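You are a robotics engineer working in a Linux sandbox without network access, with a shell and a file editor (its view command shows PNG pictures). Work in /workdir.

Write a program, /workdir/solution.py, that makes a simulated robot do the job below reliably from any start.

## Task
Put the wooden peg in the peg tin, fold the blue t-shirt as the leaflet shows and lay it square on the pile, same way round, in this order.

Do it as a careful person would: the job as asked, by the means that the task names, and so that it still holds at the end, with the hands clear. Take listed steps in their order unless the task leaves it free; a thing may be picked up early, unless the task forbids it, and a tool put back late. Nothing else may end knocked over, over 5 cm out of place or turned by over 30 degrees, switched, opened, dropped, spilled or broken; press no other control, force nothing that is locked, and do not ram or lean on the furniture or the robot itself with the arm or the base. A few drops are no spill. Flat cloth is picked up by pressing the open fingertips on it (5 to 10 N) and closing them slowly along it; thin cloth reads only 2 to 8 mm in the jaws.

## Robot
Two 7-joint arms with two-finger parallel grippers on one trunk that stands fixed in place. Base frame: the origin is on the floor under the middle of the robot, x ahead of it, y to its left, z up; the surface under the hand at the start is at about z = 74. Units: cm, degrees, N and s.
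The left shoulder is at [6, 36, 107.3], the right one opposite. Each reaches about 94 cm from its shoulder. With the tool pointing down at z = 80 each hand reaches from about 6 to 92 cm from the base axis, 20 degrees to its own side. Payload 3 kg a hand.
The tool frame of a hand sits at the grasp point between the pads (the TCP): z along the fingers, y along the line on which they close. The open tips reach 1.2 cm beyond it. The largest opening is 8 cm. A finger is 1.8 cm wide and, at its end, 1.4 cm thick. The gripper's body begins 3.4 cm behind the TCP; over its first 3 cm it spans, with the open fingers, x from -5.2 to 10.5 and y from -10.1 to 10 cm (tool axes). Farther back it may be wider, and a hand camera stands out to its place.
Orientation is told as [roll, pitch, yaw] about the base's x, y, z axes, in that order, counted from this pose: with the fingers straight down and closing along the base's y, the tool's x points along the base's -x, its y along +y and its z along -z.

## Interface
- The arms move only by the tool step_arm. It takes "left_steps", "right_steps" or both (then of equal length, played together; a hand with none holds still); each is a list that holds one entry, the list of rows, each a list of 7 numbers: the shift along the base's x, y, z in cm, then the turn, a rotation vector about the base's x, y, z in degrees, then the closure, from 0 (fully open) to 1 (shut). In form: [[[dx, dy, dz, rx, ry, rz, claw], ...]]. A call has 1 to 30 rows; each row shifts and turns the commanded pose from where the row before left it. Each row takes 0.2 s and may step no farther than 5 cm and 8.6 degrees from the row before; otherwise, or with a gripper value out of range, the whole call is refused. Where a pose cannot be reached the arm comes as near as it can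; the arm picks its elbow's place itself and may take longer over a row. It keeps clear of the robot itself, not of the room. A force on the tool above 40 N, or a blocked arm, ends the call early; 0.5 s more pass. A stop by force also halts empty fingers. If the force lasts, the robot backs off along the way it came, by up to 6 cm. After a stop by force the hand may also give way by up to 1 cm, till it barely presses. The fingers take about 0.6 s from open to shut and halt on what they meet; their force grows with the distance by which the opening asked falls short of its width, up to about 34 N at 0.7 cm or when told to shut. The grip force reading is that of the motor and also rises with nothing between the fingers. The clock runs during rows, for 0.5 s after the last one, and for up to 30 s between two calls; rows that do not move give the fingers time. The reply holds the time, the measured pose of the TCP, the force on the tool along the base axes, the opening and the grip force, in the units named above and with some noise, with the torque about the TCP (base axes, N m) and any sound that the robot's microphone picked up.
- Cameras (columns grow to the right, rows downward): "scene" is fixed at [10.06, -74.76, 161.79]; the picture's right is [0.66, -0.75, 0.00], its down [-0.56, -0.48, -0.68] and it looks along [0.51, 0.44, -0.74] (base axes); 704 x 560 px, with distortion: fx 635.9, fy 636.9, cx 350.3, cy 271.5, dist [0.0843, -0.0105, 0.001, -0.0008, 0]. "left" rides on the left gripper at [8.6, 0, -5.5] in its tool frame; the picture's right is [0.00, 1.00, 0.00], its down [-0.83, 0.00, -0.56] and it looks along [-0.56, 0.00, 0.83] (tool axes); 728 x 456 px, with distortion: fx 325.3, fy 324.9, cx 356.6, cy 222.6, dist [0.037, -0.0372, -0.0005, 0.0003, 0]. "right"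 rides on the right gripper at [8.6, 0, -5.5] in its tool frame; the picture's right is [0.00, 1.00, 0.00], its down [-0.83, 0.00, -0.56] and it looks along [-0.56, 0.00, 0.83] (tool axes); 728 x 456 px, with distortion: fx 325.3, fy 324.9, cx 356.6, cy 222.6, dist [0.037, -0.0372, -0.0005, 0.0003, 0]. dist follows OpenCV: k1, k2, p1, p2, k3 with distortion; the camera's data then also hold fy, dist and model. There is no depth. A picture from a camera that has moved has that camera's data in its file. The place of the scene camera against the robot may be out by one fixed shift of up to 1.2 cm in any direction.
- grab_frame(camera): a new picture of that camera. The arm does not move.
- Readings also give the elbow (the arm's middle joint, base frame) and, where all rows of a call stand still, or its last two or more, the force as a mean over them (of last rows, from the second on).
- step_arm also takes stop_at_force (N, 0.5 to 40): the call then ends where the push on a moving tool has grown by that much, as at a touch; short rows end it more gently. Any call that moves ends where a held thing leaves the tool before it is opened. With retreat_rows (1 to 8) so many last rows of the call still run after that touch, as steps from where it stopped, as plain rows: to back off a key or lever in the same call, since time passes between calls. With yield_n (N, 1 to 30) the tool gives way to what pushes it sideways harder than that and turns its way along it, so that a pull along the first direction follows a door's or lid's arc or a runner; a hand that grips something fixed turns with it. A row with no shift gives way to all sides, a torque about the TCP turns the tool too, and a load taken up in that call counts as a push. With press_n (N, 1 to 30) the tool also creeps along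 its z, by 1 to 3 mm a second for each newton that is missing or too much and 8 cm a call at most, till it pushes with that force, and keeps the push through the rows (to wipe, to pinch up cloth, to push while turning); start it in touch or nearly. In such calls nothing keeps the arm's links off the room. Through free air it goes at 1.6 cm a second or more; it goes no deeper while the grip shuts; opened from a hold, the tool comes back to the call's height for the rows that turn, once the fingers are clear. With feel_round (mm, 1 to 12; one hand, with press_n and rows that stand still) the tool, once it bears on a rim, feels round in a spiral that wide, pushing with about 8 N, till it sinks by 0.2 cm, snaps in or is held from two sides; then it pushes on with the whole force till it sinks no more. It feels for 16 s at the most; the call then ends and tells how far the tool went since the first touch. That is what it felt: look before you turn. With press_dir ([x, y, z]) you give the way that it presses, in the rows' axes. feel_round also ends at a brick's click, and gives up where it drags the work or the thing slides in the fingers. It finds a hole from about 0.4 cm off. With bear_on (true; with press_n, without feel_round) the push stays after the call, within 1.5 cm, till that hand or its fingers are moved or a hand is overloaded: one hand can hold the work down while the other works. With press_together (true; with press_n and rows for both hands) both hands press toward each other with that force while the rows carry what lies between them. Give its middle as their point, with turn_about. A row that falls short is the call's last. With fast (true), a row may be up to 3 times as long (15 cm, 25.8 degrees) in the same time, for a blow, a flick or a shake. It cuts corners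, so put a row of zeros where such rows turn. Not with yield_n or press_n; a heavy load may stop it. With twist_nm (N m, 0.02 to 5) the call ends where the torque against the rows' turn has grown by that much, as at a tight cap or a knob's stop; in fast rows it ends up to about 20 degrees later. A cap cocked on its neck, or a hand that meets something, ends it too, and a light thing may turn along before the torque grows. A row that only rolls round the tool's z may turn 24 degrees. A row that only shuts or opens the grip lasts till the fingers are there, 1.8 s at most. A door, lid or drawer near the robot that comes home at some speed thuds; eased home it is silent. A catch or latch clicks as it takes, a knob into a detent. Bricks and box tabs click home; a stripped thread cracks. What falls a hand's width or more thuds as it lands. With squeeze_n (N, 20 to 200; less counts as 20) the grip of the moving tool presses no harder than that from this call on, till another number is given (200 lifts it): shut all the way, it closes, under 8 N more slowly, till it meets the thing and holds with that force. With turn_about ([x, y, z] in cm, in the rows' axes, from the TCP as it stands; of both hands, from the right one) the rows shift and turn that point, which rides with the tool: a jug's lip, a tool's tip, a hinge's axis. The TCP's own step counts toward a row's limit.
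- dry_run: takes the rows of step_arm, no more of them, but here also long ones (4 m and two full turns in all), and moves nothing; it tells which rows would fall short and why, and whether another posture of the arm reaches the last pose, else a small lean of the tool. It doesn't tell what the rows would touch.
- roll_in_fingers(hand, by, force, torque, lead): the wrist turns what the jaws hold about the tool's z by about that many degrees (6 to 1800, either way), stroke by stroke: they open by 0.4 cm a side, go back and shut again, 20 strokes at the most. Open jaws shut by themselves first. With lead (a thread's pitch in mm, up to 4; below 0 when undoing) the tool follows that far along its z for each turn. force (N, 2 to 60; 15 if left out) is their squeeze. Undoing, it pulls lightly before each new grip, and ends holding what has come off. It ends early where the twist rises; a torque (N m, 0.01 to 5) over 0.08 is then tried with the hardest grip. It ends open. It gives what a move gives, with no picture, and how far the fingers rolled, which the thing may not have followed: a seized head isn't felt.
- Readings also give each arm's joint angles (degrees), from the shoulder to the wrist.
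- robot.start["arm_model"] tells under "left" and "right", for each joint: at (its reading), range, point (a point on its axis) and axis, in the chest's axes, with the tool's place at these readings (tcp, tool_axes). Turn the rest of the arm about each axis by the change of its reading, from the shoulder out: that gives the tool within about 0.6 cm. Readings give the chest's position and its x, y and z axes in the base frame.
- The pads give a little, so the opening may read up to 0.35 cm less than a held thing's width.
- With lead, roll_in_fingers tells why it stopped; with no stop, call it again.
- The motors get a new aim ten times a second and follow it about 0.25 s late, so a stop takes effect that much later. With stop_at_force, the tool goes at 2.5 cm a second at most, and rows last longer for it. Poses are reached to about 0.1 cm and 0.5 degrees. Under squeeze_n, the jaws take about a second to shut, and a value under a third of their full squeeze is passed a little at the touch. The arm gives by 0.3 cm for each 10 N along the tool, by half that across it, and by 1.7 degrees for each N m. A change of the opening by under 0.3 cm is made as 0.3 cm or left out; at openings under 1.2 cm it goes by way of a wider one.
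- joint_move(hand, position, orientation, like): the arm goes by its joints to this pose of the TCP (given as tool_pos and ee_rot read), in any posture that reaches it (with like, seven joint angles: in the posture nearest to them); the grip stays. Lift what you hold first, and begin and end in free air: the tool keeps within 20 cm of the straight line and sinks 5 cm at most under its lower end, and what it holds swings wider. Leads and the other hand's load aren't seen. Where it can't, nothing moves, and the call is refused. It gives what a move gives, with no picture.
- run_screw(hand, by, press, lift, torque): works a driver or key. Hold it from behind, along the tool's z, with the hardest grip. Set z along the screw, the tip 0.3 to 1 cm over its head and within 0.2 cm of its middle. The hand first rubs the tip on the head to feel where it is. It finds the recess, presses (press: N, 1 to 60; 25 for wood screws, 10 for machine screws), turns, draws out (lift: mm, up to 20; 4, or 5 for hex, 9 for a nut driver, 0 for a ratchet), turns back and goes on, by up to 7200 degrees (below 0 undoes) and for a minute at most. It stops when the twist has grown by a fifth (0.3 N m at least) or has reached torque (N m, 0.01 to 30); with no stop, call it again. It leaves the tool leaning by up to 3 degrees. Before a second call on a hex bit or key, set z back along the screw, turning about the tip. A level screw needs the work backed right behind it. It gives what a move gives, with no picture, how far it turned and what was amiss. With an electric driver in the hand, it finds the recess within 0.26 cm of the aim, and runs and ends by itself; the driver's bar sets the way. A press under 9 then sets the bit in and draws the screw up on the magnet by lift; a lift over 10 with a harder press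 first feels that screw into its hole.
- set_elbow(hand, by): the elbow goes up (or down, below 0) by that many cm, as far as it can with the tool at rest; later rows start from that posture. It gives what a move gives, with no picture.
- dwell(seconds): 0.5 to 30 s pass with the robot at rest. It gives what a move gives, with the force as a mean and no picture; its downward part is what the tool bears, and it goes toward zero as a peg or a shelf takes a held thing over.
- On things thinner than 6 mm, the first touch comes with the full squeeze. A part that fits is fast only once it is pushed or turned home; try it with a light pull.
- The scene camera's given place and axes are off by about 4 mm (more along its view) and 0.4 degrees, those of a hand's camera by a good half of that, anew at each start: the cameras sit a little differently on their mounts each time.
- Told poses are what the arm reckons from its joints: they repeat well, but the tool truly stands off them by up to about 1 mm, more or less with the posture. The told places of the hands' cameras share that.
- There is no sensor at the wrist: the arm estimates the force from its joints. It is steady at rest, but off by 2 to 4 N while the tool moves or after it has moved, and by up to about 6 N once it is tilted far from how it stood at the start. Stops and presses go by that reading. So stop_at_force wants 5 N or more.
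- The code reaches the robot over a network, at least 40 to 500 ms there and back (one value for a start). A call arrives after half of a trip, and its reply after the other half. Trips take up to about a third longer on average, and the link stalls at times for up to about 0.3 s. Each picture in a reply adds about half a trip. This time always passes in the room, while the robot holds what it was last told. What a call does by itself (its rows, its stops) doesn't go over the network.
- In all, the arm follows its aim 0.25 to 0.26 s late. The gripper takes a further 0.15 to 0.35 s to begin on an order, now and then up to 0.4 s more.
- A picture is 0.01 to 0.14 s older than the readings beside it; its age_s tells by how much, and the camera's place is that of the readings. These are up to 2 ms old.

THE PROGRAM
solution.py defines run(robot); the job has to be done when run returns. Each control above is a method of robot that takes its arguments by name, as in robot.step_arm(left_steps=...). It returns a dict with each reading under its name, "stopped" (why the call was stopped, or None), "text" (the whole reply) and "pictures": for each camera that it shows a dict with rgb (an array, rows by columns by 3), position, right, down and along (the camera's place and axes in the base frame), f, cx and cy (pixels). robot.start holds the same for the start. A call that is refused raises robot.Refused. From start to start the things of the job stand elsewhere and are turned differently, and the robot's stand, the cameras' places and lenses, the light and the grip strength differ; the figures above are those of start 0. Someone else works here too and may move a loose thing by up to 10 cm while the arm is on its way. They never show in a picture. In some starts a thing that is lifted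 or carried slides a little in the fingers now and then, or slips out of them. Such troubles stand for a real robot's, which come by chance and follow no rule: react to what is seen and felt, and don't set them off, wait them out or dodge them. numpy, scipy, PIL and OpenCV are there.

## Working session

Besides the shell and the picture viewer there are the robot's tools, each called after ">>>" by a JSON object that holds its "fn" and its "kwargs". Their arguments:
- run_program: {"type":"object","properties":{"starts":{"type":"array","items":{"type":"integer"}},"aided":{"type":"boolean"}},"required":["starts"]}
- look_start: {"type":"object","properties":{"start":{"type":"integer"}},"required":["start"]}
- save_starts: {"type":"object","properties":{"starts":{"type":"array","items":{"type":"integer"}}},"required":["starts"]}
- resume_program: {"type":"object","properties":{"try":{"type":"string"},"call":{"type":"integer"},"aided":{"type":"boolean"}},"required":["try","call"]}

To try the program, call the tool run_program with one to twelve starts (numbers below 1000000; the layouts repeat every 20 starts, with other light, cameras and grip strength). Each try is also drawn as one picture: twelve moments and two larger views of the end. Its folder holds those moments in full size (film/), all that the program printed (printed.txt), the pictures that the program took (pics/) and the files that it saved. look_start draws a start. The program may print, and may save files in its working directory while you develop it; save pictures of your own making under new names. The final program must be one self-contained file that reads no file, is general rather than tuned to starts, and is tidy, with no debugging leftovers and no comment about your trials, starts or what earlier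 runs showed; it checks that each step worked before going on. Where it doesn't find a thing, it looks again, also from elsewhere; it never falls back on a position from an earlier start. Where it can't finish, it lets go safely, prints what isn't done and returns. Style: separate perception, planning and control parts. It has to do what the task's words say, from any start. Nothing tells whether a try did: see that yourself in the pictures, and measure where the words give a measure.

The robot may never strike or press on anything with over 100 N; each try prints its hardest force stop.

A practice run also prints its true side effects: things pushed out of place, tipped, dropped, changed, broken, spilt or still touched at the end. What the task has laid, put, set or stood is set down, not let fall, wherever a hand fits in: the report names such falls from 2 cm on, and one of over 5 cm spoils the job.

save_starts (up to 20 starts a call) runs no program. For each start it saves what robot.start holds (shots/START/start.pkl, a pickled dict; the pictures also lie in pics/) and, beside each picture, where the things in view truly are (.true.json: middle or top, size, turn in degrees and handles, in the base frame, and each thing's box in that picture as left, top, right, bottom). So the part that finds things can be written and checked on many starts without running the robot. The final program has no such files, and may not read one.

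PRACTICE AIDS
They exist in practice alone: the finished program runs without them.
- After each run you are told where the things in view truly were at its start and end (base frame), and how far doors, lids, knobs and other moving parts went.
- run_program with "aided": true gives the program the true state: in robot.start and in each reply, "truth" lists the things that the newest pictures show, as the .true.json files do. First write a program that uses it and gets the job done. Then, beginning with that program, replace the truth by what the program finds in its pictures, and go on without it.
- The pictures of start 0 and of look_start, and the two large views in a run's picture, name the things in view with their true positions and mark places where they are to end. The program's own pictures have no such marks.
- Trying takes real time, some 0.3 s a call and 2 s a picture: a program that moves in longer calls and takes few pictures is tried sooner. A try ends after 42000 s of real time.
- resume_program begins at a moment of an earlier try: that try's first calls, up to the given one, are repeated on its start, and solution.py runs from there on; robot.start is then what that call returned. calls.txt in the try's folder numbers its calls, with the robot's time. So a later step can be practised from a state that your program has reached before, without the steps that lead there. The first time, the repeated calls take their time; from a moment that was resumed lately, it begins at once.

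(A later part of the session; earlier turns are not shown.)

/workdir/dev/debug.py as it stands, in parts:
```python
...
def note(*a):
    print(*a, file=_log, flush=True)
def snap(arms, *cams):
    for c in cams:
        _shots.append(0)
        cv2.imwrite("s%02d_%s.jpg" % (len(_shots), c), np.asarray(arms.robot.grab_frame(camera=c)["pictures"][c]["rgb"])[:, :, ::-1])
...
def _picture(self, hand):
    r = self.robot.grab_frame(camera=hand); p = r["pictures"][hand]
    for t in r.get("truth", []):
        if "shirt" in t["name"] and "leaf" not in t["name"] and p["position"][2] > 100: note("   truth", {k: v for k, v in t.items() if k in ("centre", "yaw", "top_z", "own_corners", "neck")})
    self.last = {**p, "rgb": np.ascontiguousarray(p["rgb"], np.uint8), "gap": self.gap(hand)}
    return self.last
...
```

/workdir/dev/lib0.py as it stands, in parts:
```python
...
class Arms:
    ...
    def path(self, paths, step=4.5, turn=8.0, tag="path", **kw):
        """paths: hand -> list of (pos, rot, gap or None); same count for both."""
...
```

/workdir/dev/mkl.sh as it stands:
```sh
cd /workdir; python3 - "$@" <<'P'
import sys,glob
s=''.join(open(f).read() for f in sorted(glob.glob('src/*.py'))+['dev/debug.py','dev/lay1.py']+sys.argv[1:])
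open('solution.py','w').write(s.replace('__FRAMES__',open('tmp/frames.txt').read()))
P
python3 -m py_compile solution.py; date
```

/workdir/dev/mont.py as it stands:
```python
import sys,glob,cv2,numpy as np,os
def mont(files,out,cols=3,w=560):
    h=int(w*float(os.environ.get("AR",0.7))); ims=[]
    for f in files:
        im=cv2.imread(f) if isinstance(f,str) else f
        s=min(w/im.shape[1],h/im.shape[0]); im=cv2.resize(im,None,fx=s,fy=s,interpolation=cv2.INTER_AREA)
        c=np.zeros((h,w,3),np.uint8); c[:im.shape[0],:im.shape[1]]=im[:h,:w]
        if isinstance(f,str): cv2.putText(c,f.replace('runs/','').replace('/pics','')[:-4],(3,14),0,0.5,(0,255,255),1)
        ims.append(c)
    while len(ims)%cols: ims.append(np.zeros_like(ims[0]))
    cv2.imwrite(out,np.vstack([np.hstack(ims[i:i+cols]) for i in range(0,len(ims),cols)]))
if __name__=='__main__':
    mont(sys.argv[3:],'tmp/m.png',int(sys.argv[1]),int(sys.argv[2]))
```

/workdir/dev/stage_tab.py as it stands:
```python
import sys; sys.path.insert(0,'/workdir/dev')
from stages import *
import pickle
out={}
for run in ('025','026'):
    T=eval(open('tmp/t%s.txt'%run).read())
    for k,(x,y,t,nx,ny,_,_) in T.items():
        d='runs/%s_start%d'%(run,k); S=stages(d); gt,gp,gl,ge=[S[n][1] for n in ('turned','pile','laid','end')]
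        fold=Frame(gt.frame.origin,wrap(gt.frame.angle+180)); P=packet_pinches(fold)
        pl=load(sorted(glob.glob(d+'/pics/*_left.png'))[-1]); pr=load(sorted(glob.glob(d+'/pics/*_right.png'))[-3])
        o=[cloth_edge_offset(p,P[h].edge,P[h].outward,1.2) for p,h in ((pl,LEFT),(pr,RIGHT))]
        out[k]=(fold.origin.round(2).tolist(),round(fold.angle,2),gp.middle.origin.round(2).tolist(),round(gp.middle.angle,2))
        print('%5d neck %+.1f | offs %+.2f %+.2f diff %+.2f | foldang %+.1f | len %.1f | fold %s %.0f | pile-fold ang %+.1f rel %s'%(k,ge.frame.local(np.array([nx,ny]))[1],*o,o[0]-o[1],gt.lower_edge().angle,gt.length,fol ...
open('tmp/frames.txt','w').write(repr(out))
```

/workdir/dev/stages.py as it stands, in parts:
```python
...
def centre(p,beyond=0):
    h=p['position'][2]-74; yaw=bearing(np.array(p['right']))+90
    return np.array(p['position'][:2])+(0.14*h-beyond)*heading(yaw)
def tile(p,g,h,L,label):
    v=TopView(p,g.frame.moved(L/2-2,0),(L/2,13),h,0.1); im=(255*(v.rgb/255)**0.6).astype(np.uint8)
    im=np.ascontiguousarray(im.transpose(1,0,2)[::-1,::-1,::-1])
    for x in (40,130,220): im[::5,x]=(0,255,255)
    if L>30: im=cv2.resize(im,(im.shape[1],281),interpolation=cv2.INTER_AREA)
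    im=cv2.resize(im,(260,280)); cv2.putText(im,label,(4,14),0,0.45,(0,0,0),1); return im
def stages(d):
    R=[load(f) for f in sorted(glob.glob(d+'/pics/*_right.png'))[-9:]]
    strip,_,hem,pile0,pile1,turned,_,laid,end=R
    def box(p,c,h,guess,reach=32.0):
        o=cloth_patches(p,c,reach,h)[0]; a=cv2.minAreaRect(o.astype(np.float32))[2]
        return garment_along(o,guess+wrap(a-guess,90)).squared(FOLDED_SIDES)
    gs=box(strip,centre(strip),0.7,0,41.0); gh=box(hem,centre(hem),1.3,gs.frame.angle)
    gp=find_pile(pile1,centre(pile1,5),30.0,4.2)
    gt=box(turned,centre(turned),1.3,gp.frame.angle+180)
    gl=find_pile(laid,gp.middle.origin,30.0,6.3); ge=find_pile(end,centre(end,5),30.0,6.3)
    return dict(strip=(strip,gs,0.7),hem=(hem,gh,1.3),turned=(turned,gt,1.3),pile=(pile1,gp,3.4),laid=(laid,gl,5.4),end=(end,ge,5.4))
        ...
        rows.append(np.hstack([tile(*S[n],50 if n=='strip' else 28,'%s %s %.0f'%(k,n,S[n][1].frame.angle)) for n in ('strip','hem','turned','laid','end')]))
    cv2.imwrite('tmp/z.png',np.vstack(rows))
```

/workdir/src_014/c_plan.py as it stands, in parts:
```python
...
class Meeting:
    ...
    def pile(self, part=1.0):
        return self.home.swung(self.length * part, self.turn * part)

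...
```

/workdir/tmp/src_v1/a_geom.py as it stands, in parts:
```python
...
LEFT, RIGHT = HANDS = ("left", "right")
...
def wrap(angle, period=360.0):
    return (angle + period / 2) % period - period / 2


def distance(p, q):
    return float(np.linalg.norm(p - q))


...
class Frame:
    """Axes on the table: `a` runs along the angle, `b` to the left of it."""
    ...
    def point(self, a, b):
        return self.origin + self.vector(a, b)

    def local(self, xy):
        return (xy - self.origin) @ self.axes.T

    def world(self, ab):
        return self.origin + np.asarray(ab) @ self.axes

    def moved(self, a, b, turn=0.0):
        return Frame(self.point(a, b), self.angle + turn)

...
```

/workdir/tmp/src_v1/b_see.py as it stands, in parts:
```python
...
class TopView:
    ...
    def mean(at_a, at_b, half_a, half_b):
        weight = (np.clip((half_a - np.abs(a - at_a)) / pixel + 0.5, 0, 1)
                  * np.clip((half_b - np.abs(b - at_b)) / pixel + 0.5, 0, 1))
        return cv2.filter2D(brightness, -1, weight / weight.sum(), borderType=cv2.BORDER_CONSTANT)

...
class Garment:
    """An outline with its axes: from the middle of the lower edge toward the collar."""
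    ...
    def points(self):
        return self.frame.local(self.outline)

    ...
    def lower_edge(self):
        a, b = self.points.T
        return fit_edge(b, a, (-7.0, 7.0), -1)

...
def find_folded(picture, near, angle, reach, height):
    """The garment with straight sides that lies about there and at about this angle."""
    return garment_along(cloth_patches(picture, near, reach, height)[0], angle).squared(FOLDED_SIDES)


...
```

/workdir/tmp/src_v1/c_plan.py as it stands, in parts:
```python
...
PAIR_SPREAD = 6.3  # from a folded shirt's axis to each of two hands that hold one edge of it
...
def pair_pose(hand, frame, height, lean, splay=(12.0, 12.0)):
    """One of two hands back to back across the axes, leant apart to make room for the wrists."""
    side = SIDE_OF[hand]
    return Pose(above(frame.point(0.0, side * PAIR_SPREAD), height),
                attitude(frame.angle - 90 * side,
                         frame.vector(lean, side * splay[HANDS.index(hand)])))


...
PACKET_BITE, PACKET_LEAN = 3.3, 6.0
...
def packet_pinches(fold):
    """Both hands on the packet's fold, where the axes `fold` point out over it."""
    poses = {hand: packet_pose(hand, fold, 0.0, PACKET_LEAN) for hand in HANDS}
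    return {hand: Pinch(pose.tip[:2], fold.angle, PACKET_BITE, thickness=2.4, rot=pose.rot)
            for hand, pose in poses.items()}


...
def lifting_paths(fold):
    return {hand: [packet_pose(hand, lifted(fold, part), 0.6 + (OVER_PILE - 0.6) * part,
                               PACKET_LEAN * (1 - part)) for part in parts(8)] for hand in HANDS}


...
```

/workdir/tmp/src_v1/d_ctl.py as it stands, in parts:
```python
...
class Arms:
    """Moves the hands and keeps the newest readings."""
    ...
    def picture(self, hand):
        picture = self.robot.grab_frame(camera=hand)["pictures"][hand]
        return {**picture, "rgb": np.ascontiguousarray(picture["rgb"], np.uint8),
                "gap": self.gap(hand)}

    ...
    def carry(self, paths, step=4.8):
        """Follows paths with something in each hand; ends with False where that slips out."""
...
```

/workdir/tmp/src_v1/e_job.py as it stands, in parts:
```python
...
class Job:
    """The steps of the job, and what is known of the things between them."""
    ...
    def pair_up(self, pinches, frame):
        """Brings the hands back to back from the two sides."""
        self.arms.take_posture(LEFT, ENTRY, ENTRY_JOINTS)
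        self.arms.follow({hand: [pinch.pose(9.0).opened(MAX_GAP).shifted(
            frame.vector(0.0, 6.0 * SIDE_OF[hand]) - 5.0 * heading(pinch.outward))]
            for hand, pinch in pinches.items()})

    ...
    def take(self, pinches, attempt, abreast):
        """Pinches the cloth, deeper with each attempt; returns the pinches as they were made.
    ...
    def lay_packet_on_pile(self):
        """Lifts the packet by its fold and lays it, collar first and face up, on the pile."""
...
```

View /workdir/tmp/m.png

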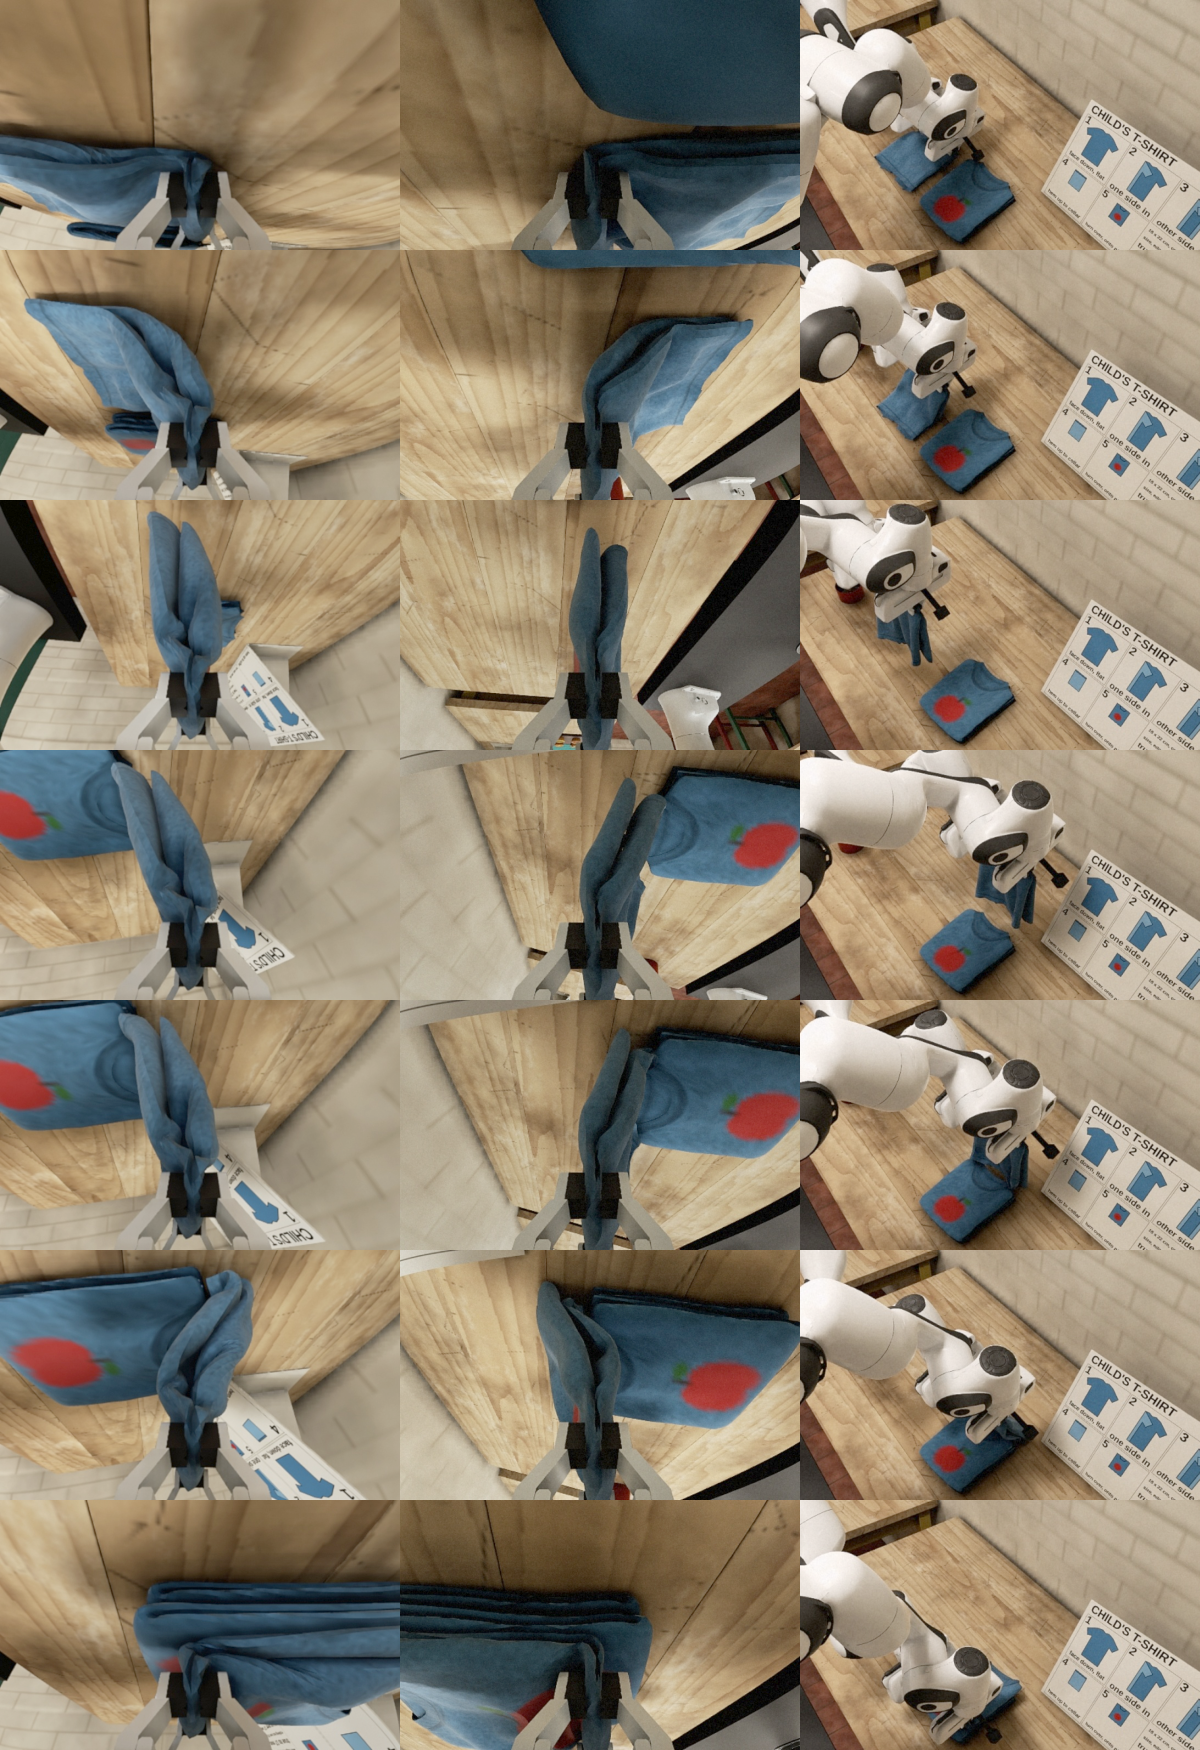

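```bash
cd /workdir; cat > dev/lay1.py <<'EOF'

FRAMES = __FRAMES__
def setup(robot):
    job = Job(Arms(robot))
    k = min(FRAMES, key=lambda k: distance(np.array(FRAMES[k][4]), np.array(job.arms.picture(RIGHT)["position"]) if k == list(FRAMES)[0] else np.array(job.arms.last["position"])))
    fo, fa, po, pa, _ = FRAMES[k]
    f = Frame(np.array(fo), fa + 180); p = Frame(np.array(po), pa).moved(-11, 0)
    box = np.array([[0, -9], [22, -9], [22, 9], [0, 9.0]])
    job.shirt, job.pile = find_folded(job.arms.last, f.point(11, 0), f.angle, 32.0, 1.3), Garment(p.world(box), p)
    return job
def fan(robot, name, frame, cam="scene"):
    for t in robot.grab_frame(camera=cam).get("truth", []):
        if "neck" in t:
            c = frame.local(np.array(t["own_corners"])[:, :2])[:, 1]; n = frame.local(np.array(t["neck"][:2]))[1]
            note("FAN", name, "hem %+.1f neck %+.1f fan %+.1f" % (c[:2].mean(), n, c[:2].mean() - n))
STAGED = False
def lay_test(robot):
    job = setup(robot); arms, pile = job.arms, job.pile.middle
    fold = Frame(job.shirt.frame.origin, wrap(job.shirt.frame.angle + 180.0))
    if STAGED:
        fan(robot, "table", fold, RIGHT)
        job.pair_up(packet_pinches(fold), fold)
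        job.take(packet_pinches(fold), 0, abreast=True)
        arms.carry(lifting_paths(fold)); robot.dwell(seconds=1.0); fan(robot, "hang", fold, RIGHT); snap(arms, LEFT, RIGHT)
        return
    job.lay_packet_on_pile(); fan(robot, "laid", pile, RIGHT)
def run(robot):
    try: lay_test(robot)
    except Exception as e: note(traceback.format_exc()); print("EXC", repr(e)[:200])
EOF
sed -i 's/round(gp.middle.angle,2))/round(gp.middle.angle,2),np.round(S["turned"][0]["position"],2).tolist())/' dev/stage_tab.py; python3 dev/stage_tab.py >/dev/null; sh dev/mkl.sh
```

```text
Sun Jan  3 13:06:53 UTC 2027
```

>>> {"fn": "resume_program", "kwargs": {"try": "026_start2615", "call": 88, "aided": true}}

```text
start 2615: the program ran to its end; ended at 209 s after 18 calls; force stops 0; side effects: sr pile was pushed out of place; picture: runs/028_start2615/film.png
truly, at the start (base frame, cm): wooden peg middle [33.9, 16.9, 74.8], turned 93.0 degrees; peg tin middle [42.7, 26.7, 76.5], turned 179.0 degrees; blue t-shirt middle [50.1, -19.5, 74.2], its own corners (two of the hem, then the upper outer ends) [[28.2, -37.7, 74.2], [25.8, -4.5, 74.2], [59.8, 6.5, 74.3], [63.3, -43.8, 74.3]], the middle of its top edge [70.3, -18.0, 74.2], 100% lying open
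truly, at the end (base frame, cm): wooden peg middle [42.7, 26.9, 77.3], turned -9.0 degrees; peg tin middle [42.9, 26.9, 76.5], turned 179.0 degrees; blue t-shirt middle [50.7, -31.9, 79.4], its own corners (two of the hem, then the upper outer ends) [[59.9, -25.5, 78.6], [61.7, -34.7, 78.8], [53.2, -24.9, 80.2], [53.6, -38.6, 79.5]], the middle of its top edge [62.2, -31.8, 78.3], 27% lying open; folded blue t-shirt middle [50.9, -31.3, 77.1], turned -82.0 degrees; folded blue t-shirt middle [52.0, -30.8, 75.0], turned -82.0 degrees
```

```bash
cd /workdir; echo 'STAGED = True' > tmp/v.py; sh dev/mkl.sh tmp/v.py
```

```text
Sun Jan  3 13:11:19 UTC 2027
```

>>> {"fn": "resume_program", "kwargs": {"try": "026_start2615", "call": 88, "aided": true}}

```text
start 2615: the program ran to its end; ended at 193 s after 15 calls; force stops 0; side effects: sr pile was pushed out of place; sr tee is still touched; picture: runs/029_start2615/film.png
truly, at the start (base frame, cm): wooden peg middle [33.9, 16.9, 74.8], turned 93.0 degrees; peg tin middle [42.7, 26.7, 76.5], turned 179.0 degrees; blue t-shirt middle [50.1, -19.5, 74.2], its own corners (two of the hem, then the upper outer ends) [[28.2, -37.7, 74.2], [25.8, -4.5, 74.2], [59.8, 6.5, 74.3], [63.3, -43.8, 74.3]], the middle of its top edge [70.3, -18.0, 74.2], 100% lying open
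truly, at the end (base frame, cm): peg tin middle [42.9, 26.9, 76.5], turned 179.0 degrees; blue t-shirt middle [45.4, -10.2, 91.7], its own corners (two of the hem, then the upper outer ends) [[43.6, -7.2, 80.9], [45.4, -13.6, 80.6], [45.1, -3.4, 89.0], [46.1, -17.1, 89.9]], the middle of its top edge [46.6, -11.5, 80.0], 8% lying open; folded blue t-shirt middle [50.9, -31.3, 77.1], turned -82.0 degrees; folded blue t-shirt middle [52.0, -30.8, 75.0], turned -82.0 degrees
```

```bash
cd /workdir; grep -H "FAN\|Error" runs/02[89]*/log.txt; AR=1 python3 dev/mont.py 2 380 runs/02[78]*/o01_laid.jpg
```

```text
runs/028_start2615/log.txt:FAN laid hem -0.1 neck -2.0 fan +1.9
runs/029_start2615/log.txt:FAN table hem -0.2 neck -0.5 fan +0.3
runs/029_start2615/log.txt:FAN hang hem -0.2 neck -1.8 fan +1.6
```

View /workdir/tmp/m.png

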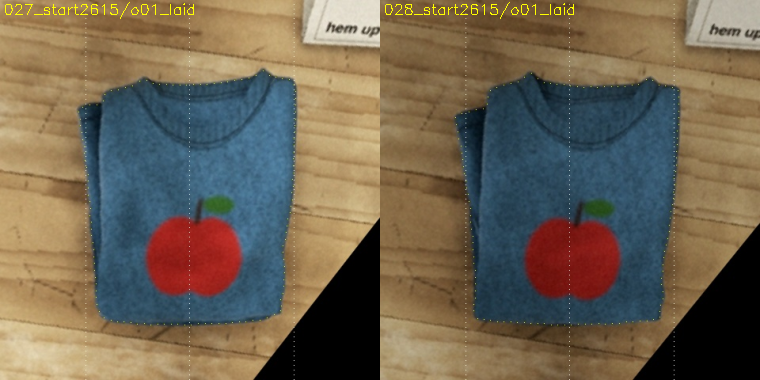

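```bash
cd /workdir; cat >> dev/lay1.py <<'EOF'

BASE = dict(SPLAY=(19.0, 8.5), PACKET_LEAN=6.0, PACKET_BITE=3.3, PAIR_SPREAD=6.3, FORCE=8.0, VERT=False, TAUT=0.0)
globals().update(BASE)
def packet_pose(hand, frame, height, lean): return pair_pose(hand, frame, height, lean, splay=SPLAY)
_pinch0, _send1 = Arms.pinch, Arms.send
Arms.pinch = lambda self, pinches: _pinch0(self, pinches, FORCE)
Arms.send = lambda self, rows, **o: _send1(self, rows, **o, **(dict(press_dir=[0, 0, -1]) if VERT and "press_n" in o else {}))
EOF
printf 'STAGED = True\nSPLAY=(12.0,12.0)\n' > tmp/v.py; sh dev/mkl.sh tmp/v.py
```

```text
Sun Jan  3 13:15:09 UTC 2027
```

>>> {"fn": "resume_program", "kwargs": {"try": "026_start2615", "call": 88, "aided": true}}

```text
start 2615: the program ran to its end; ended at 192 s after 15 calls; force stops 0; side effects: sr pile was pushed out of place; sr tee is still touched; picture: runs/030_start2615/film.png
truly, at the start (base frame, cm): wooden peg middle [33.9, 16.9, 74.8], turned 93.0 degrees; peg tin middle [42.7, 26.7, 76.5], turned 179.0 degrees; blue t-shirt middle [50.1, -19.5, 74.2], its own corners (two of the hem, then the upper outer ends) [[28.2, -37.7, 74.2], [25.8, -4.5, 74.2], [59.8, 6.5, 74.3], [63.3, -43.8, 74.3]], the middle of its top edge [70.3, -18.0, 74.2], 100% lying open
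truly, at the end (base frame, cm): peg tin middle [42.9, 26.9, 76.5], turned 179.0 degrees; blue t-shirt middle [45.4, -10.2, 91.3], its own corners (two of the hem, then the upper outer ends) [[43.1, -6.2, 80.5], [45.0, -13.6, 80.2], [45.3, -3.7, 88.2], [45.6, -17.1, 88.4]], the middle of its top edge [46.4, -11.4, 79.8], 8% lying open; folded blue t-shirt middle [50.9, -31.3, 77.1], turned -82.0 degrees; folded blue t-shirt middle [52.0, -30.8, 75.0], turned -82.0 degrees
```

```bash
cd /workdir; printf 'STAGED = True\nVERT=True\n' > tmp/v.py; sh dev/mkl.sh tmp/v.py
```

```text
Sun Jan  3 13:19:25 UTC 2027
```

>>> {"fn": "resume_program", "kwargs": {"try": "026_start2615", "call": 88, "aided": true}}

```text
start 2615: the program ran to its end; ended at 194 s after 15 calls; force stops 0; side effects: sr pile was pushed out of place; sr tee is still touched; picture: runs/031_start2615/film.png
truly, at the start (base frame, cm): wooden peg middle [33.9, 16.9, 74.8], turned 93.0 degrees; peg tin middle [42.7, 26.7, 76.5], turned 179.0 degrees; blue t-shirt middle [50.1, -19.5, 74.2], its own corners (two of the hem, then the upper outer ends) [[28.2, -37.7, 74.2], [25.8, -4.5, 74.2], [59.8, 6.5, 74.3], [63.3, -43.8, 74.3]], the middle of its top edge [70.3, -18.0, 74.2], 100% lying open
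truly, at the end (base frame, cm): wooden peg middle [42.7, 26.9, 77.3], turned -9.0 degrees; peg tin middle [42.9, 26.9, 76.5], turned 179.0 degrees; blue t-shirt middle [45.2, -10.1, 91.6], its own corners (two of the hem, then the upper outer ends) [[42.9, -6.3, 80.9], [45.2, -13.4, 80.5], [44.7, -3.4, 88.7], [45.6, -17.0, 89.5]], the middle of its top edge [46.3, -11.5, 79.8], 8% lying open; folded blue t-shirt middle [50.9, -31.3, 77.1], turned -82.0 degrees; folded blue t-shirt middle [52.0, -30.8, 75.0], turned -82.0 degrees
```

```bash
cd /workdir; printf 'STAGED = True\nPACKET_LEAN=14.0\n' > tmp/v.py; sh dev/mkl.sh tmp/v.py
```

```text
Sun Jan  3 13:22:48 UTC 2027
```

>>> {"fn": "resume_program", "kwargs": {"try": "026_start2615", "call": 88, "aided": true}}

```text
start 2615: the program ran to its end; ended at 193 s after 15 calls; force stops 0; side effects: sr pile was pushed out of place; sr tee is still touched; picture: runs/032_start2615/film.png
truly, at the start (base frame, cm): wooden peg middle [33.9, 16.9, 74.8], turned 93.0 degrees; peg tin middle [42.7, 26.7, 76.5], turned 179.0 degrees; blue t-shirt middle [50.1, -19.5, 74.2], its own corners (two of the hem, then the upper outer ends) [[28.2, -37.7, 74.2], [25.8, -4.5, 74.2], [59.8, 6.5, 74.3], [63.3, -43.8, 74.3]], the middle of its top edge [70.3, -18.0, 74.2], 100% lying open
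truly, at the end (base frame, cm): peg tin middle [42.9, 26.9, 76.5], turned 179.0 degrees; blue t-shirt middle [45.4, -10.2, 91.5], its own corners (two of the hem, then the upper outer ends) [[43.3, -7.3, 81.0], [45.1, -13.8, 80.5], [45.5, -3.5, 88.6], [46.0, -17.0, 88.2]], the middle of its top edge [46.4, -11.5, 80.0], 8% lying open; folded blue t-shirt middle [50.9, -31.3, 77.1], turned -82.0 degrees; folded blue t-shirt middle [52.0, -30.8, 75.0], turned -82.0 degrees
```

```bash
cd /workdir; grep -H "FAN\|Error\|take/pinch" runs/03[012]*/log.txt | sed 's/ q\[[^]]*\]//g'; cat > dev/hangs.py <<'EOF'
import sys,glob,cv2,numpy as np
rows=[]
for d in sys.argv[1:]:
    F=sorted(glob.glob(d+'/s*.jpg'))[:2]
    rows.append(np.vstack([cv2.imread(f)[:,200:520] for f in F]))
cv2.imwrite('tmp/m.png',(255*(np.hstack(rows)/255)**0.6).astype(np.uint8))
EOF
python3 dev/hangs.py runs/029* runs/03[012]*
```

```text
runs/030_start2615/log.txt:FAN table hem -0.2 neck -0.5 fan +0.3
runs/030_start2615/log.txt:FAN hang hem +0.4 neck -1.6 fan +2.0
runs/031_start2615/log.txt:FAN table hem -0.2 neck -0.5 fan +0.3
runs/031_start2615/log.txt:FAN hang hem +0.4 neck -1.6 fan +1.9
runs/032_start2615/log.txt:FAN table hem -0.2 neck -0.5 fan +0.3
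runs/032_start2615/log.txt:FAN hang hem -0.4 neck -1.7 fan +1.3
```

View /workdir/tmp/m.png

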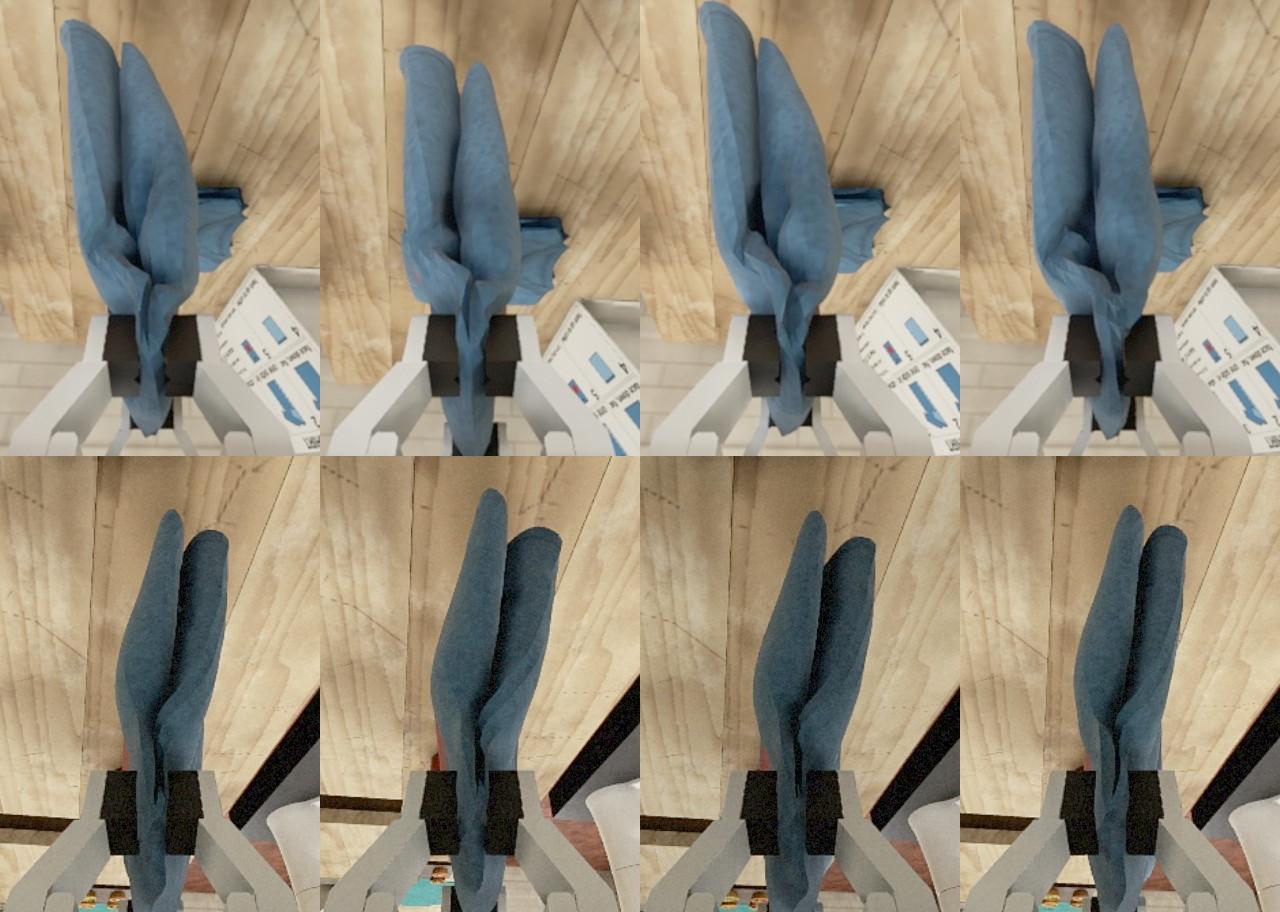

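```bash
cd /workdir; for r in 011 012 013 014 017 022 023 024; do echo $r $(grep -l own_corners runs/${r}_*/log.txt 2>/dev/null | wc -l) $(grep -l "SHOW laid" runs/${r}_*/log.txt 2>/dev/null| wc -l); done; cat > dev/feat.py <<'EOF'
import sys; sys.path.insert(0,'/workdir/dev')
from stages import *
def tips(g):
    a,b=g.points.T; out=[]
    for s in (1,-1):
        m=(s*b>3)&(s*b<7.5); top=a[m].max(); out.append((top,np.median(b[m&(a>top-0.15)])))
    return np.array(out)
def edge(g,s,a0):
    a,b=g.points.T; return s*np.median([np.max(s*b[np.abs(a-x)<0.15]) for x in np.arange(a0-1.5,a0+1.6,0.5)])
rows=[];tiles=[]
for run in ('025','026'):
    T=eval(open('tmp/t%s.txt'%run).read())
    for k,(x,y,t,nx,ny,_,_) in T.items():
        d='runs/%s_start%d'%(run,k); S=stages(d); gs,gh,gt,ge=[S[n][1] for n in ('strip','hem','turned','end')]
        nk=ge.frame.local(np.array([nx,ny]))[1]; tp=tips(gs)
        E={s:[edge(gs,s,a) for a in (3,12,21,30,38)] for s in (1,-1)}
        mid=(np.array(E[1])+E[-1])/2; w=np.array(E[1])-E[-1]
        f=dict(hemang=gs.lower_edge().angle,colang=np.degrees((tp[0,0]-tp[1,0])/(tp[0,1]-tp[1,1])),neckb=tp[:,1].mean(),sag=mid[2]-(mid[0]+mid[4])/2,
               w0=w[0],w2=w[2],w4=w[4],foldh=gh.lower_edge().angle,foldt=gt.lower_edge().angle,n=len(glob.glob(d+'/pics/*_right.png')),dang=gh.frame.angle-gs.frame.angle)
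        rows.append((nk,k,f)); tiles.append((nk,tile(*S['strip'],50,'%d %+.1f'%(k,nk))))
rows.sort(); names=list(rows[0][2]); print(' '*11,*['%6s'%n for n in names])
for nk,k,f in rows: print('%5d %+5.1f'%(k,nk),*['%6.1f'%v for v in f.values()])
print('corr       ',*['%6.2f'%np.corrcoef([r[0] for r in rows],[r[2][n] for r in rows])[0,1] for n in names])
tiles=[t for _,t in sorted(tiles,key=lambda t:t[0])]
cv2.imwrite('tmp/z.png',np.vstack([np.hstack(tiles[i:i+5]) for i in range(0,20,5)]))
EOF
python3 dev/feat.py
```

```text
011 12 0
012 11 0
013 12 5
014 12 9
017 12 12
022 12 12
023 9 8
024 6 4
            hemang colang  neckb    sag     w0     w2     w4  foldh  foldt      n   dang
 2615  -1.7   -1.1   -1.5    0.6   -0.1   17.4   17.2   16.6   -0.9    1.0   16.0    0.4
  321  -1.4   -0.4    0.2   -0.1   -0.0   16.7   17.3   17.1   -2.0   -0.1   17.0   -0.2
  563  -1.1   -0.8   -0.8    0.2   -0.1   17.0   17.5   17.3   -1.1   -0.2   16.0    0.7
 2738  -1.0   -0.9   -0.6    0.0   -0.0   17.5   17.2   16.6    1.8    2.1   17.0   -0.4
 2859  -0.8    0.1   -0.0   -0.1   -0.1   17.3   17.1   16.3    1.3    2.5   18.0   -0.1
  926  -0.7   -0.9   -0.3    0.4   -0.1   17.4   17.4   17.4   -0.2    0.5   18.0    0.0
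 2373  -0.6   -0.9   -0.6    0.2   -0.1   17.5   17.6   17.3   -0.1    0.8   18.0    0.8
 1417  -0.6   -0.6   -0.3    0.3   -0.1   17.5   17.6   17.4    0.6   -0.1   16.0    0.4
 2494  -0.5   -0.9   -0.2    0.6   -0.1   17.3   17.4   17.3    0.3    1.1   16.0    2.0
 1168  -0.4    0.4   -0.9   -0.1   -0.2   17.1   17.0   16.4   -2.3   -2.3   17.0    2.3
 2010  -0.2   -1.4   -0.1    0.2   -0.1   17.3   17.1   17.1   -0.6    1.3   17.0   -0.1
 1396  -0.1   -1.5   -0.5    0.2   -0.0   17.4   17.4   17.4   -0.4    0.7   17.0    0.2
  442  -0.1   -1.5   -0.1    0.0   -0.1   17.3   17.1   16.7   -2.1   -0.2   17.0   -0.0
  200  +0.0   -0.3   -0.1    0.4   -0.0   17.4   17.3   17.2   -2.5   -0.9   16.0   -1.2
 1289  +0.1   -1.5   -0.6    0.2   -0.2   17.1   17.1   16.5    3.1    3.5   17.0    0.7
  684  +0.2   -0.7   -0.1    0.2   -0.3   17.3   17.4   16.9   -0.6    0.9   18.0    1.1
 1047  +0.3   -0.6    0.4   -0.4    0.0   17.0   17.5   17.3   -0.8    0.6   18.0    0.2
 2131  +0.4    0.3   -0.5   -0.1   -0.2   16.9   17.1   16.5   -2.1   -0.9   18.0    0.1
 2252  +0.4   -0.5    0.3   -0.5   -0.1   17.5   17.5   17.0   -1.4    0.7   17.0   -1.0
  805  +0.6    0.4    0.3   -0.3   -0.1   17.1   17.2   16.8    0.6    1.5   18.0    1.1
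corr          0.18   0.55  -0.42  -0.20  -0.05  -0.03   0.01  -0.04  -0.01   0.41  -0.02
```

View /workdir/tmp/z.png

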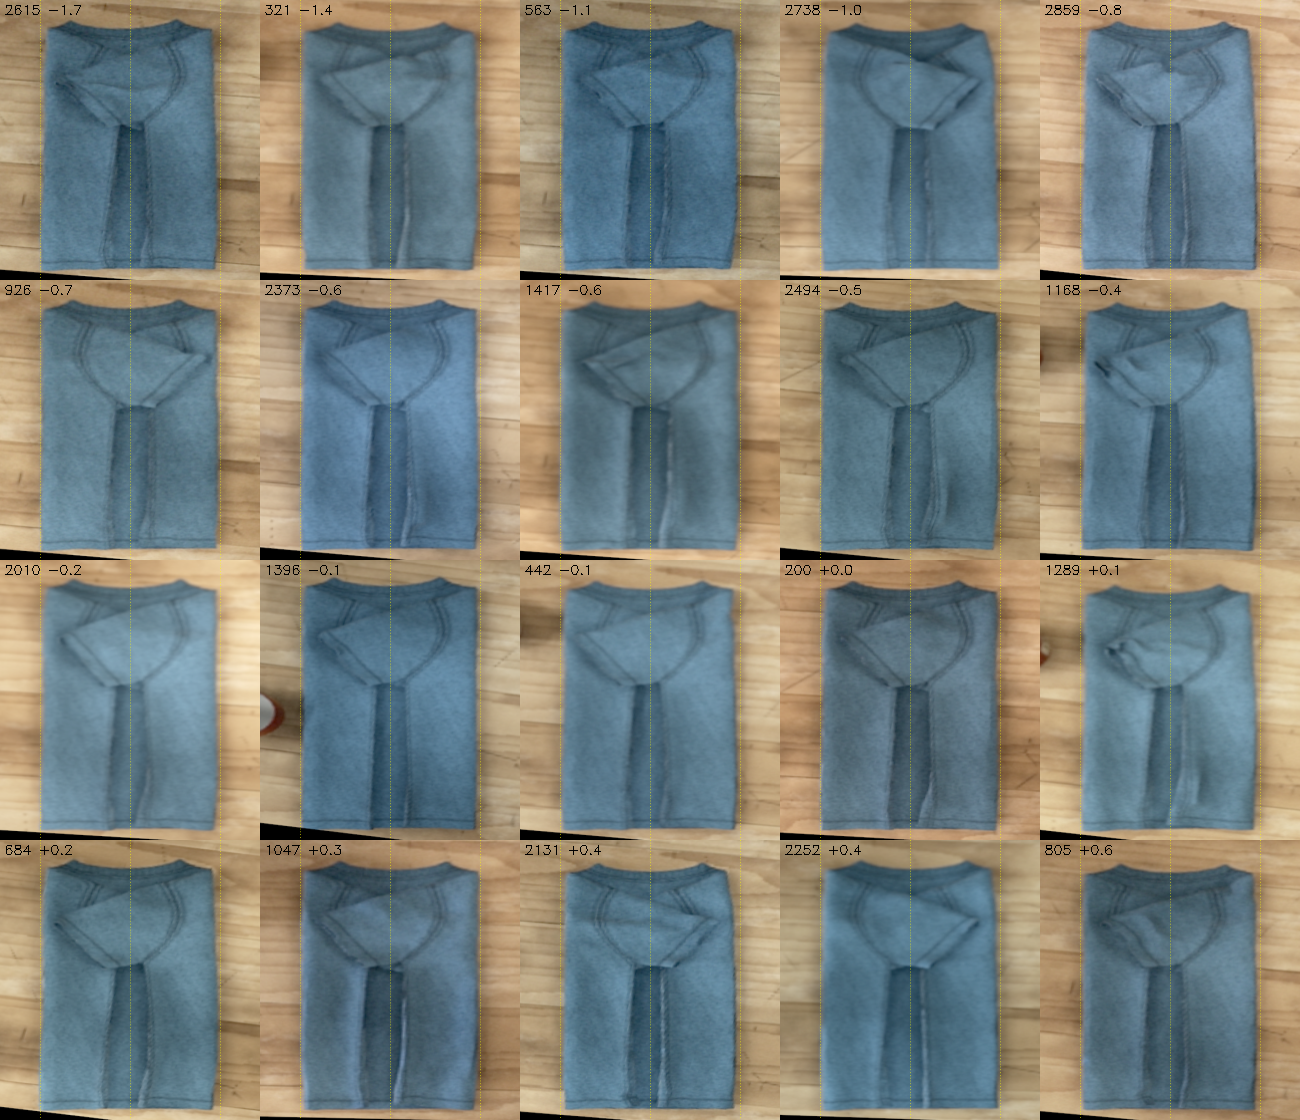

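```bash
cd /workdir; cat > dev/fan_logs.py <<'EOF'
import sys,glob,re,numpy as np
def u(a): return np.array([np.cos(np.radians(a)),np.sin(np.radians(a))])
rows=[]
for pat in sys.argv[1:]:
  for d in sorted(glob.glob('runs/%s_*'%pat)):
    try: L=open(d+'/log.txt').read().split('\n')
    except OSError: continue
    S={};tr=None
    for l in L:
        if 'own_corners' in l: tr=eval(l[9:])
        m=re.match(r'SHOW (\w+) \[(.*?)\] ang (\S+) len (\S+) left (\S+)\.\.(\S+) right (\S+)\.\.(\S+) .*hemang (\S+)',l)
        if m and tr:
            o=np.array(m[2].split(),float); a=float(m[3]); A=np.array([u(a),u(a+90)])
            c=(np.array(tr['own_corners'])[:,:2]-o)@A.T; n=(np.array(tr['neck'][:2])-o)@A.T
            S[m[1]]=dict(c=c,n=n,a=a,fan=c[:2,1].mean()-n[1],hemang=float(m[9]),w0=float(m[5])-float(m[7]),w1=float(m[6])-float(m[8]),len=float(m[4]))
    if not all(k in S for k in ('strip','hem','turned','laid')): continue
    s=S['strip']; c=s['c']; t=S['turned']; l=S['laid']
    sl=lambda c:np.degrees((c[0,0]-c[1,0])/(c[0,1]-c[1,1]))
    f=dict(laid=l['fan']-c[:2,1].mean()*-1+s['n'][1]*-1,raw=l['fan'],neck=l['n'][1],s_hem=c[:2,1].mean(),s_neck=s['n'][1],s_ang=s['hemang'],w0=s['w0'],w1=s['w1'],
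           hem=-(S['hem']['fan']-s['fan']),turned=-(t['fan']-s['fan']),h_ang=S['hem']['hemang'],t_ang=t['hemang'],pinch=l['fan']+t['fan'])
    rows.append((d[5:],f))
names=list(rows[0][1]); print(' '*14,*['%6s'%n for n in names])
for d,f in rows: print('%-14s'%d,*['%6.1f'%v for v in f.values()])
M=np.array([list(f.values()) for _,f in rows]); M=M[np.abs(M[:,0])<4]
print('mean          ',*['%6.2f'%v for v in M.mean(0)]); print('sd            ',*['%6.2f'%v for v in M.std(0)])
print('corr laid     ',*['%6.2f'%v for v in np.corrcoef(M.T)[0]]); print('corr pinch    ',*['%6.2f'%v for v in np.corrcoef(M.T)[-1]])
EOF
python3 dev/fan_logs.py 013 014 017 022 023 024
```

```text
                 laid    raw   neck  s_hem s_neck  s_ang     w0     w1    hem turned  h_ang  t_ang  pinch
013_start0        1.8    1.4   -2.2    0.4   -0.1   -0.1   17.1   15.8   -0.0    0.1   -1.1   -1.3    1.8
013_start10       1.1    0.2   -2.2    0.6   -0.2   -0.8   17.1   15.2   -0.7   -0.7    1.5    4.5    1.8
013_start16      -1.2    0.6   -0.1   -0.4    1.4   -0.8   16.6   12.8   -0.2   -0.3    1.2    2.3   -0.9
013_start2        6.4    4.8   -6.1    1.6    0.0    0.1   18.3   11.4   -0.6   -0.7    2.1    5.1    7.2
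013_start9        2.0    1.8   -2.5    0.3    0.0    0.0   16.8   14.3   -0.6   -0.5   -1.2    1.1    2.6
014_start0      -20.0  -20.5   19.0    0.5   -0.0   -1.1   16.7   16.7   -0.9   -0.8    0.1    1.6  -19.2
014_start1      -18.1  -18.6   17.7    0.3   -0.2   -1.0   17.6   16.9   -0.3   -0.3    1.7    2.9  -17.8
014_start11       0.5    0.3    0.1    0.2    0.1    1.3   16.9   15.6   -0.1   -0.2   -1.0    1.0    0.7
014_start14       0.1    0.4   -0.4    0.3    0.6   -1.4   17.0   15.8   -0.7   -0.7   -1.1    0.4    0.8
014_start3      -21.8  -21.7   19.1    0.3    0.4    2.5   15.4   15.1    0.1   -0.0    0.6    2.2  -21.8
014_start5      -18.9  -19.7   19.4    0.5   -0.3    0.2   17.1   16.3   -0.7   -0.6   -0.6    1.4  -18.3
014_start6      -17.6  -17.7   17.7    0.1   -0.0   -0.3   17.5   17.2    0.1   -0.2    0.2    1.5  -17.4
014_start7      -22.9  -22.4   20.8    0.0    0.6    0.8   15.8   15.0   -0.1   -0.2   -1.4    0.0  -22.8
014_start8      -18.7  -18.7   18.4    0.3    0.4   -0.6   16.8   16.1   -0.2   -0.2   -1.1   -0.1  -18.5
017_start112     -1.6   -1.9    0.9    0.3    0.0   -0.4   17.5   16.2    0.5   -0.4    0.1   -0.1   -1.2
017_start161      0.8   -0.1   -0.2    0.4   -0.5   -1.0   17.1   16.8   -0.2   -0.2   -1.3   -2.8    1.0
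017_start163     -1.0   -1.6    0.3    0.2   -0.4   -1.1   17.0   17.3   -1.1   -1.0    0.3    0.1    0.0
017_start164     -1.2   -0.9    0.1    0.1    0.4   -1.6   17.0   17.0   -1.4   -1.4   -4.3   -2.9    0.2
017_start166      1.6    1.1   -1.4    0.4   -0.2    0.9   17.4   16.8    0.3    0.0    2.8    2.1    1.6
017_start168      2.6    2.0   -2.0    0.5   -0.0    0.1   17.4   16.4    0.1   -0.0   -1.4    0.4    2.6
017_start169      2.1    2.6   -2.7    0.0    0.5   -2.3   17.8   16.8    0.1    0.0   -0.2   -0.3    2.1
017_start173      1.0    0.4   -0.7    0.5   -0.0   -2.8   17.7   16.4   -0.2   -0.3    0.8    2.1    1.4
017_start176     -0.7   -0.6    0.8    0.6    0.7   -1.5   17.2   16.9   -0.0   -0.1   -2.6   -1.5   -0.6
017_start177     -0.8   -1.3    0.4    0.4   -0.1    0.7   17.1   16.3    0.4    0.3   -0.7    1.2   -1.2
017_start178      0.0   -0.5   -0.1    0.2   -0.4   -0.6   17.0   17.0    0.4    0.3   -0.4    0.1   -0.3
017_start179      1.7    1.2   -3.0    0.1   -0.4   -0.2   17.3   16.0    0.3    0.0    0.2    1.3    1.7
022_start0       -1.0   -1.2    0.4    0.2   -0.1   -1.0   18.1   17.6    0.3    0.1   -0.3   -0.5   -1.1
022_start10      -0.8   -1.4    0.3    0.5   -0.1   -1.9   18.1   17.9   -0.5   -0.1   -3.3   -2.4   -0.7
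022_start11      -1.3   -1.6    0.5    0.5    0.2   -1.3   18.4   17.8   -0.2   -0.3   -0.8   -0.1   -1.0
022_start14       0.1    0.5   -0.8    0.2    0.6   -0.7   18.0   17.8   -0.2   -0.3   -0.3    0.1    0.4
022_start15      -0.1   -0.9   -0.0    0.2   -0.7   -1.5   18.1   17.5    0.2    0.1   -0.7    0.1   -0.2
022_start164      0.4    0.4   -0.6    0.2    0.2   -0.5   17.9   17.1   -0.5   -0.4   -2.2   -0.3    0.8
022_start166     -0.5   -0.3    0.3    0.2    0.3   -0.0   17.5   17.4   -0.5   -0.3   -0.1    1.1   -0.2
022_start177      0.1    0.8   -0.1   -0.5    0.2   -1.2   18.3   17.6   -0.3   -0.3   -1.5   -0.9    0.4
022_start179      0.4   -0.9    0.2    0.6   -0.7   -0.3   18.3   16.9    0.2   -0.1    0.3    2.1    0.5
022_start2       -0.4   -0.8    0.2    0.2   -0.2   -1.4   18.7   17.5   -0.3   -0.3   -1.7   -1.6   -0.1
022_start5       -0.5   -1.4    0.3    0.4   -0.6   -0.2   18.1   17.8   -0.1   -0.1   -1.2   -0.2   -0.4
022_start7       -1.4   -1.3    0.7    0.2    0.3   -0.9   18.0   17.8   -0.1   -0.2   -1.6   -1.1   -1.3
023_start112     -0.1   -0.4    0.2    0.0   -0.3    0.5   17.1   17.1   -0.2   -0.5    1.1   -0.1    0.4
023_start163      0.3   -0.2   -0.4    0.2   -0.3    0.0   18.2   16.9   -0.1   -0.3    1.1    1.8    0.6
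023_start168     -0.5   -0.4    0.0    0.1    0.3   -1.6   18.1   17.2    0.0   -0.1   -1.4   -0.2   -0.4
023_start169      0.9    1.3   -0.4    0.1    0.6   -1.3   18.1   17.5    0.1   -0.1   -0.2    1.1    1.0
023_start173      0.0   -1.1    0.3    0.7   -0.4   -1.2   17.7   17.8   -0.2   -0.3   -0.8    0.7    0.3
023_start176      0.0    0.3   -0.2    0.3    0.6   -1.4   17.8   17.3   -0.6   -0.9   -1.7    0.7    0.9
023_start178     -1.2   -1.4    0.7   -0.2   -0.4   -0.7   17.4   17.5   -0.0   -0.2    0.9    2.0   -1.0
023_start179      1.8   -0.9   -0.8    2.1   -0.6   -0.9   17.9   16.4    0.0   -0.2    1.2    1.6    2.0
024_start1        0.3    0.1   -0.1    0.0   -0.2   -4.2   17.1   17.4   -0.5   -0.5   -2.5   -1.4    0.7
024_start13      -0.8   -1.4    1.1    0.2   -0.4   -0.9   18.2   16.7   -0.8   -0.9    0.7   -0.1    0.1
024_start3        0.1   -0.5    0.4    0.3   -0.3   -0.3   17.6   16.9    0.1    0.2    0.6    1.0   -0.1
024_start8        0.0    0.1    0.1    0.1    0.2   -1.1   17.7   16.6   -0.0   -0.2   -2.0   -0.6    0.2
mean             0.11  -0.18  -0.30   0.29  -0.00  -0.85  17.60  16.80  -0.18  -0.27  -0.59   0.25   0.38
sd               1.06   1.09   1.00   0.37   0.44   0.97   0.51   1.00   0.39   0.34   1.38   1.46   1.05
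corr laid        1.00   0.81  -0.86   0.32  -0.17   0.13  -0.16  -0.30   0.16   0.21   0.21   0.27   0.95
corr pinch       0.95   0.78  -0.84   0.29  -0.12   0.05  -0.20  -0.33  -0.13  -0.11   0.15   0.24   1.00
```

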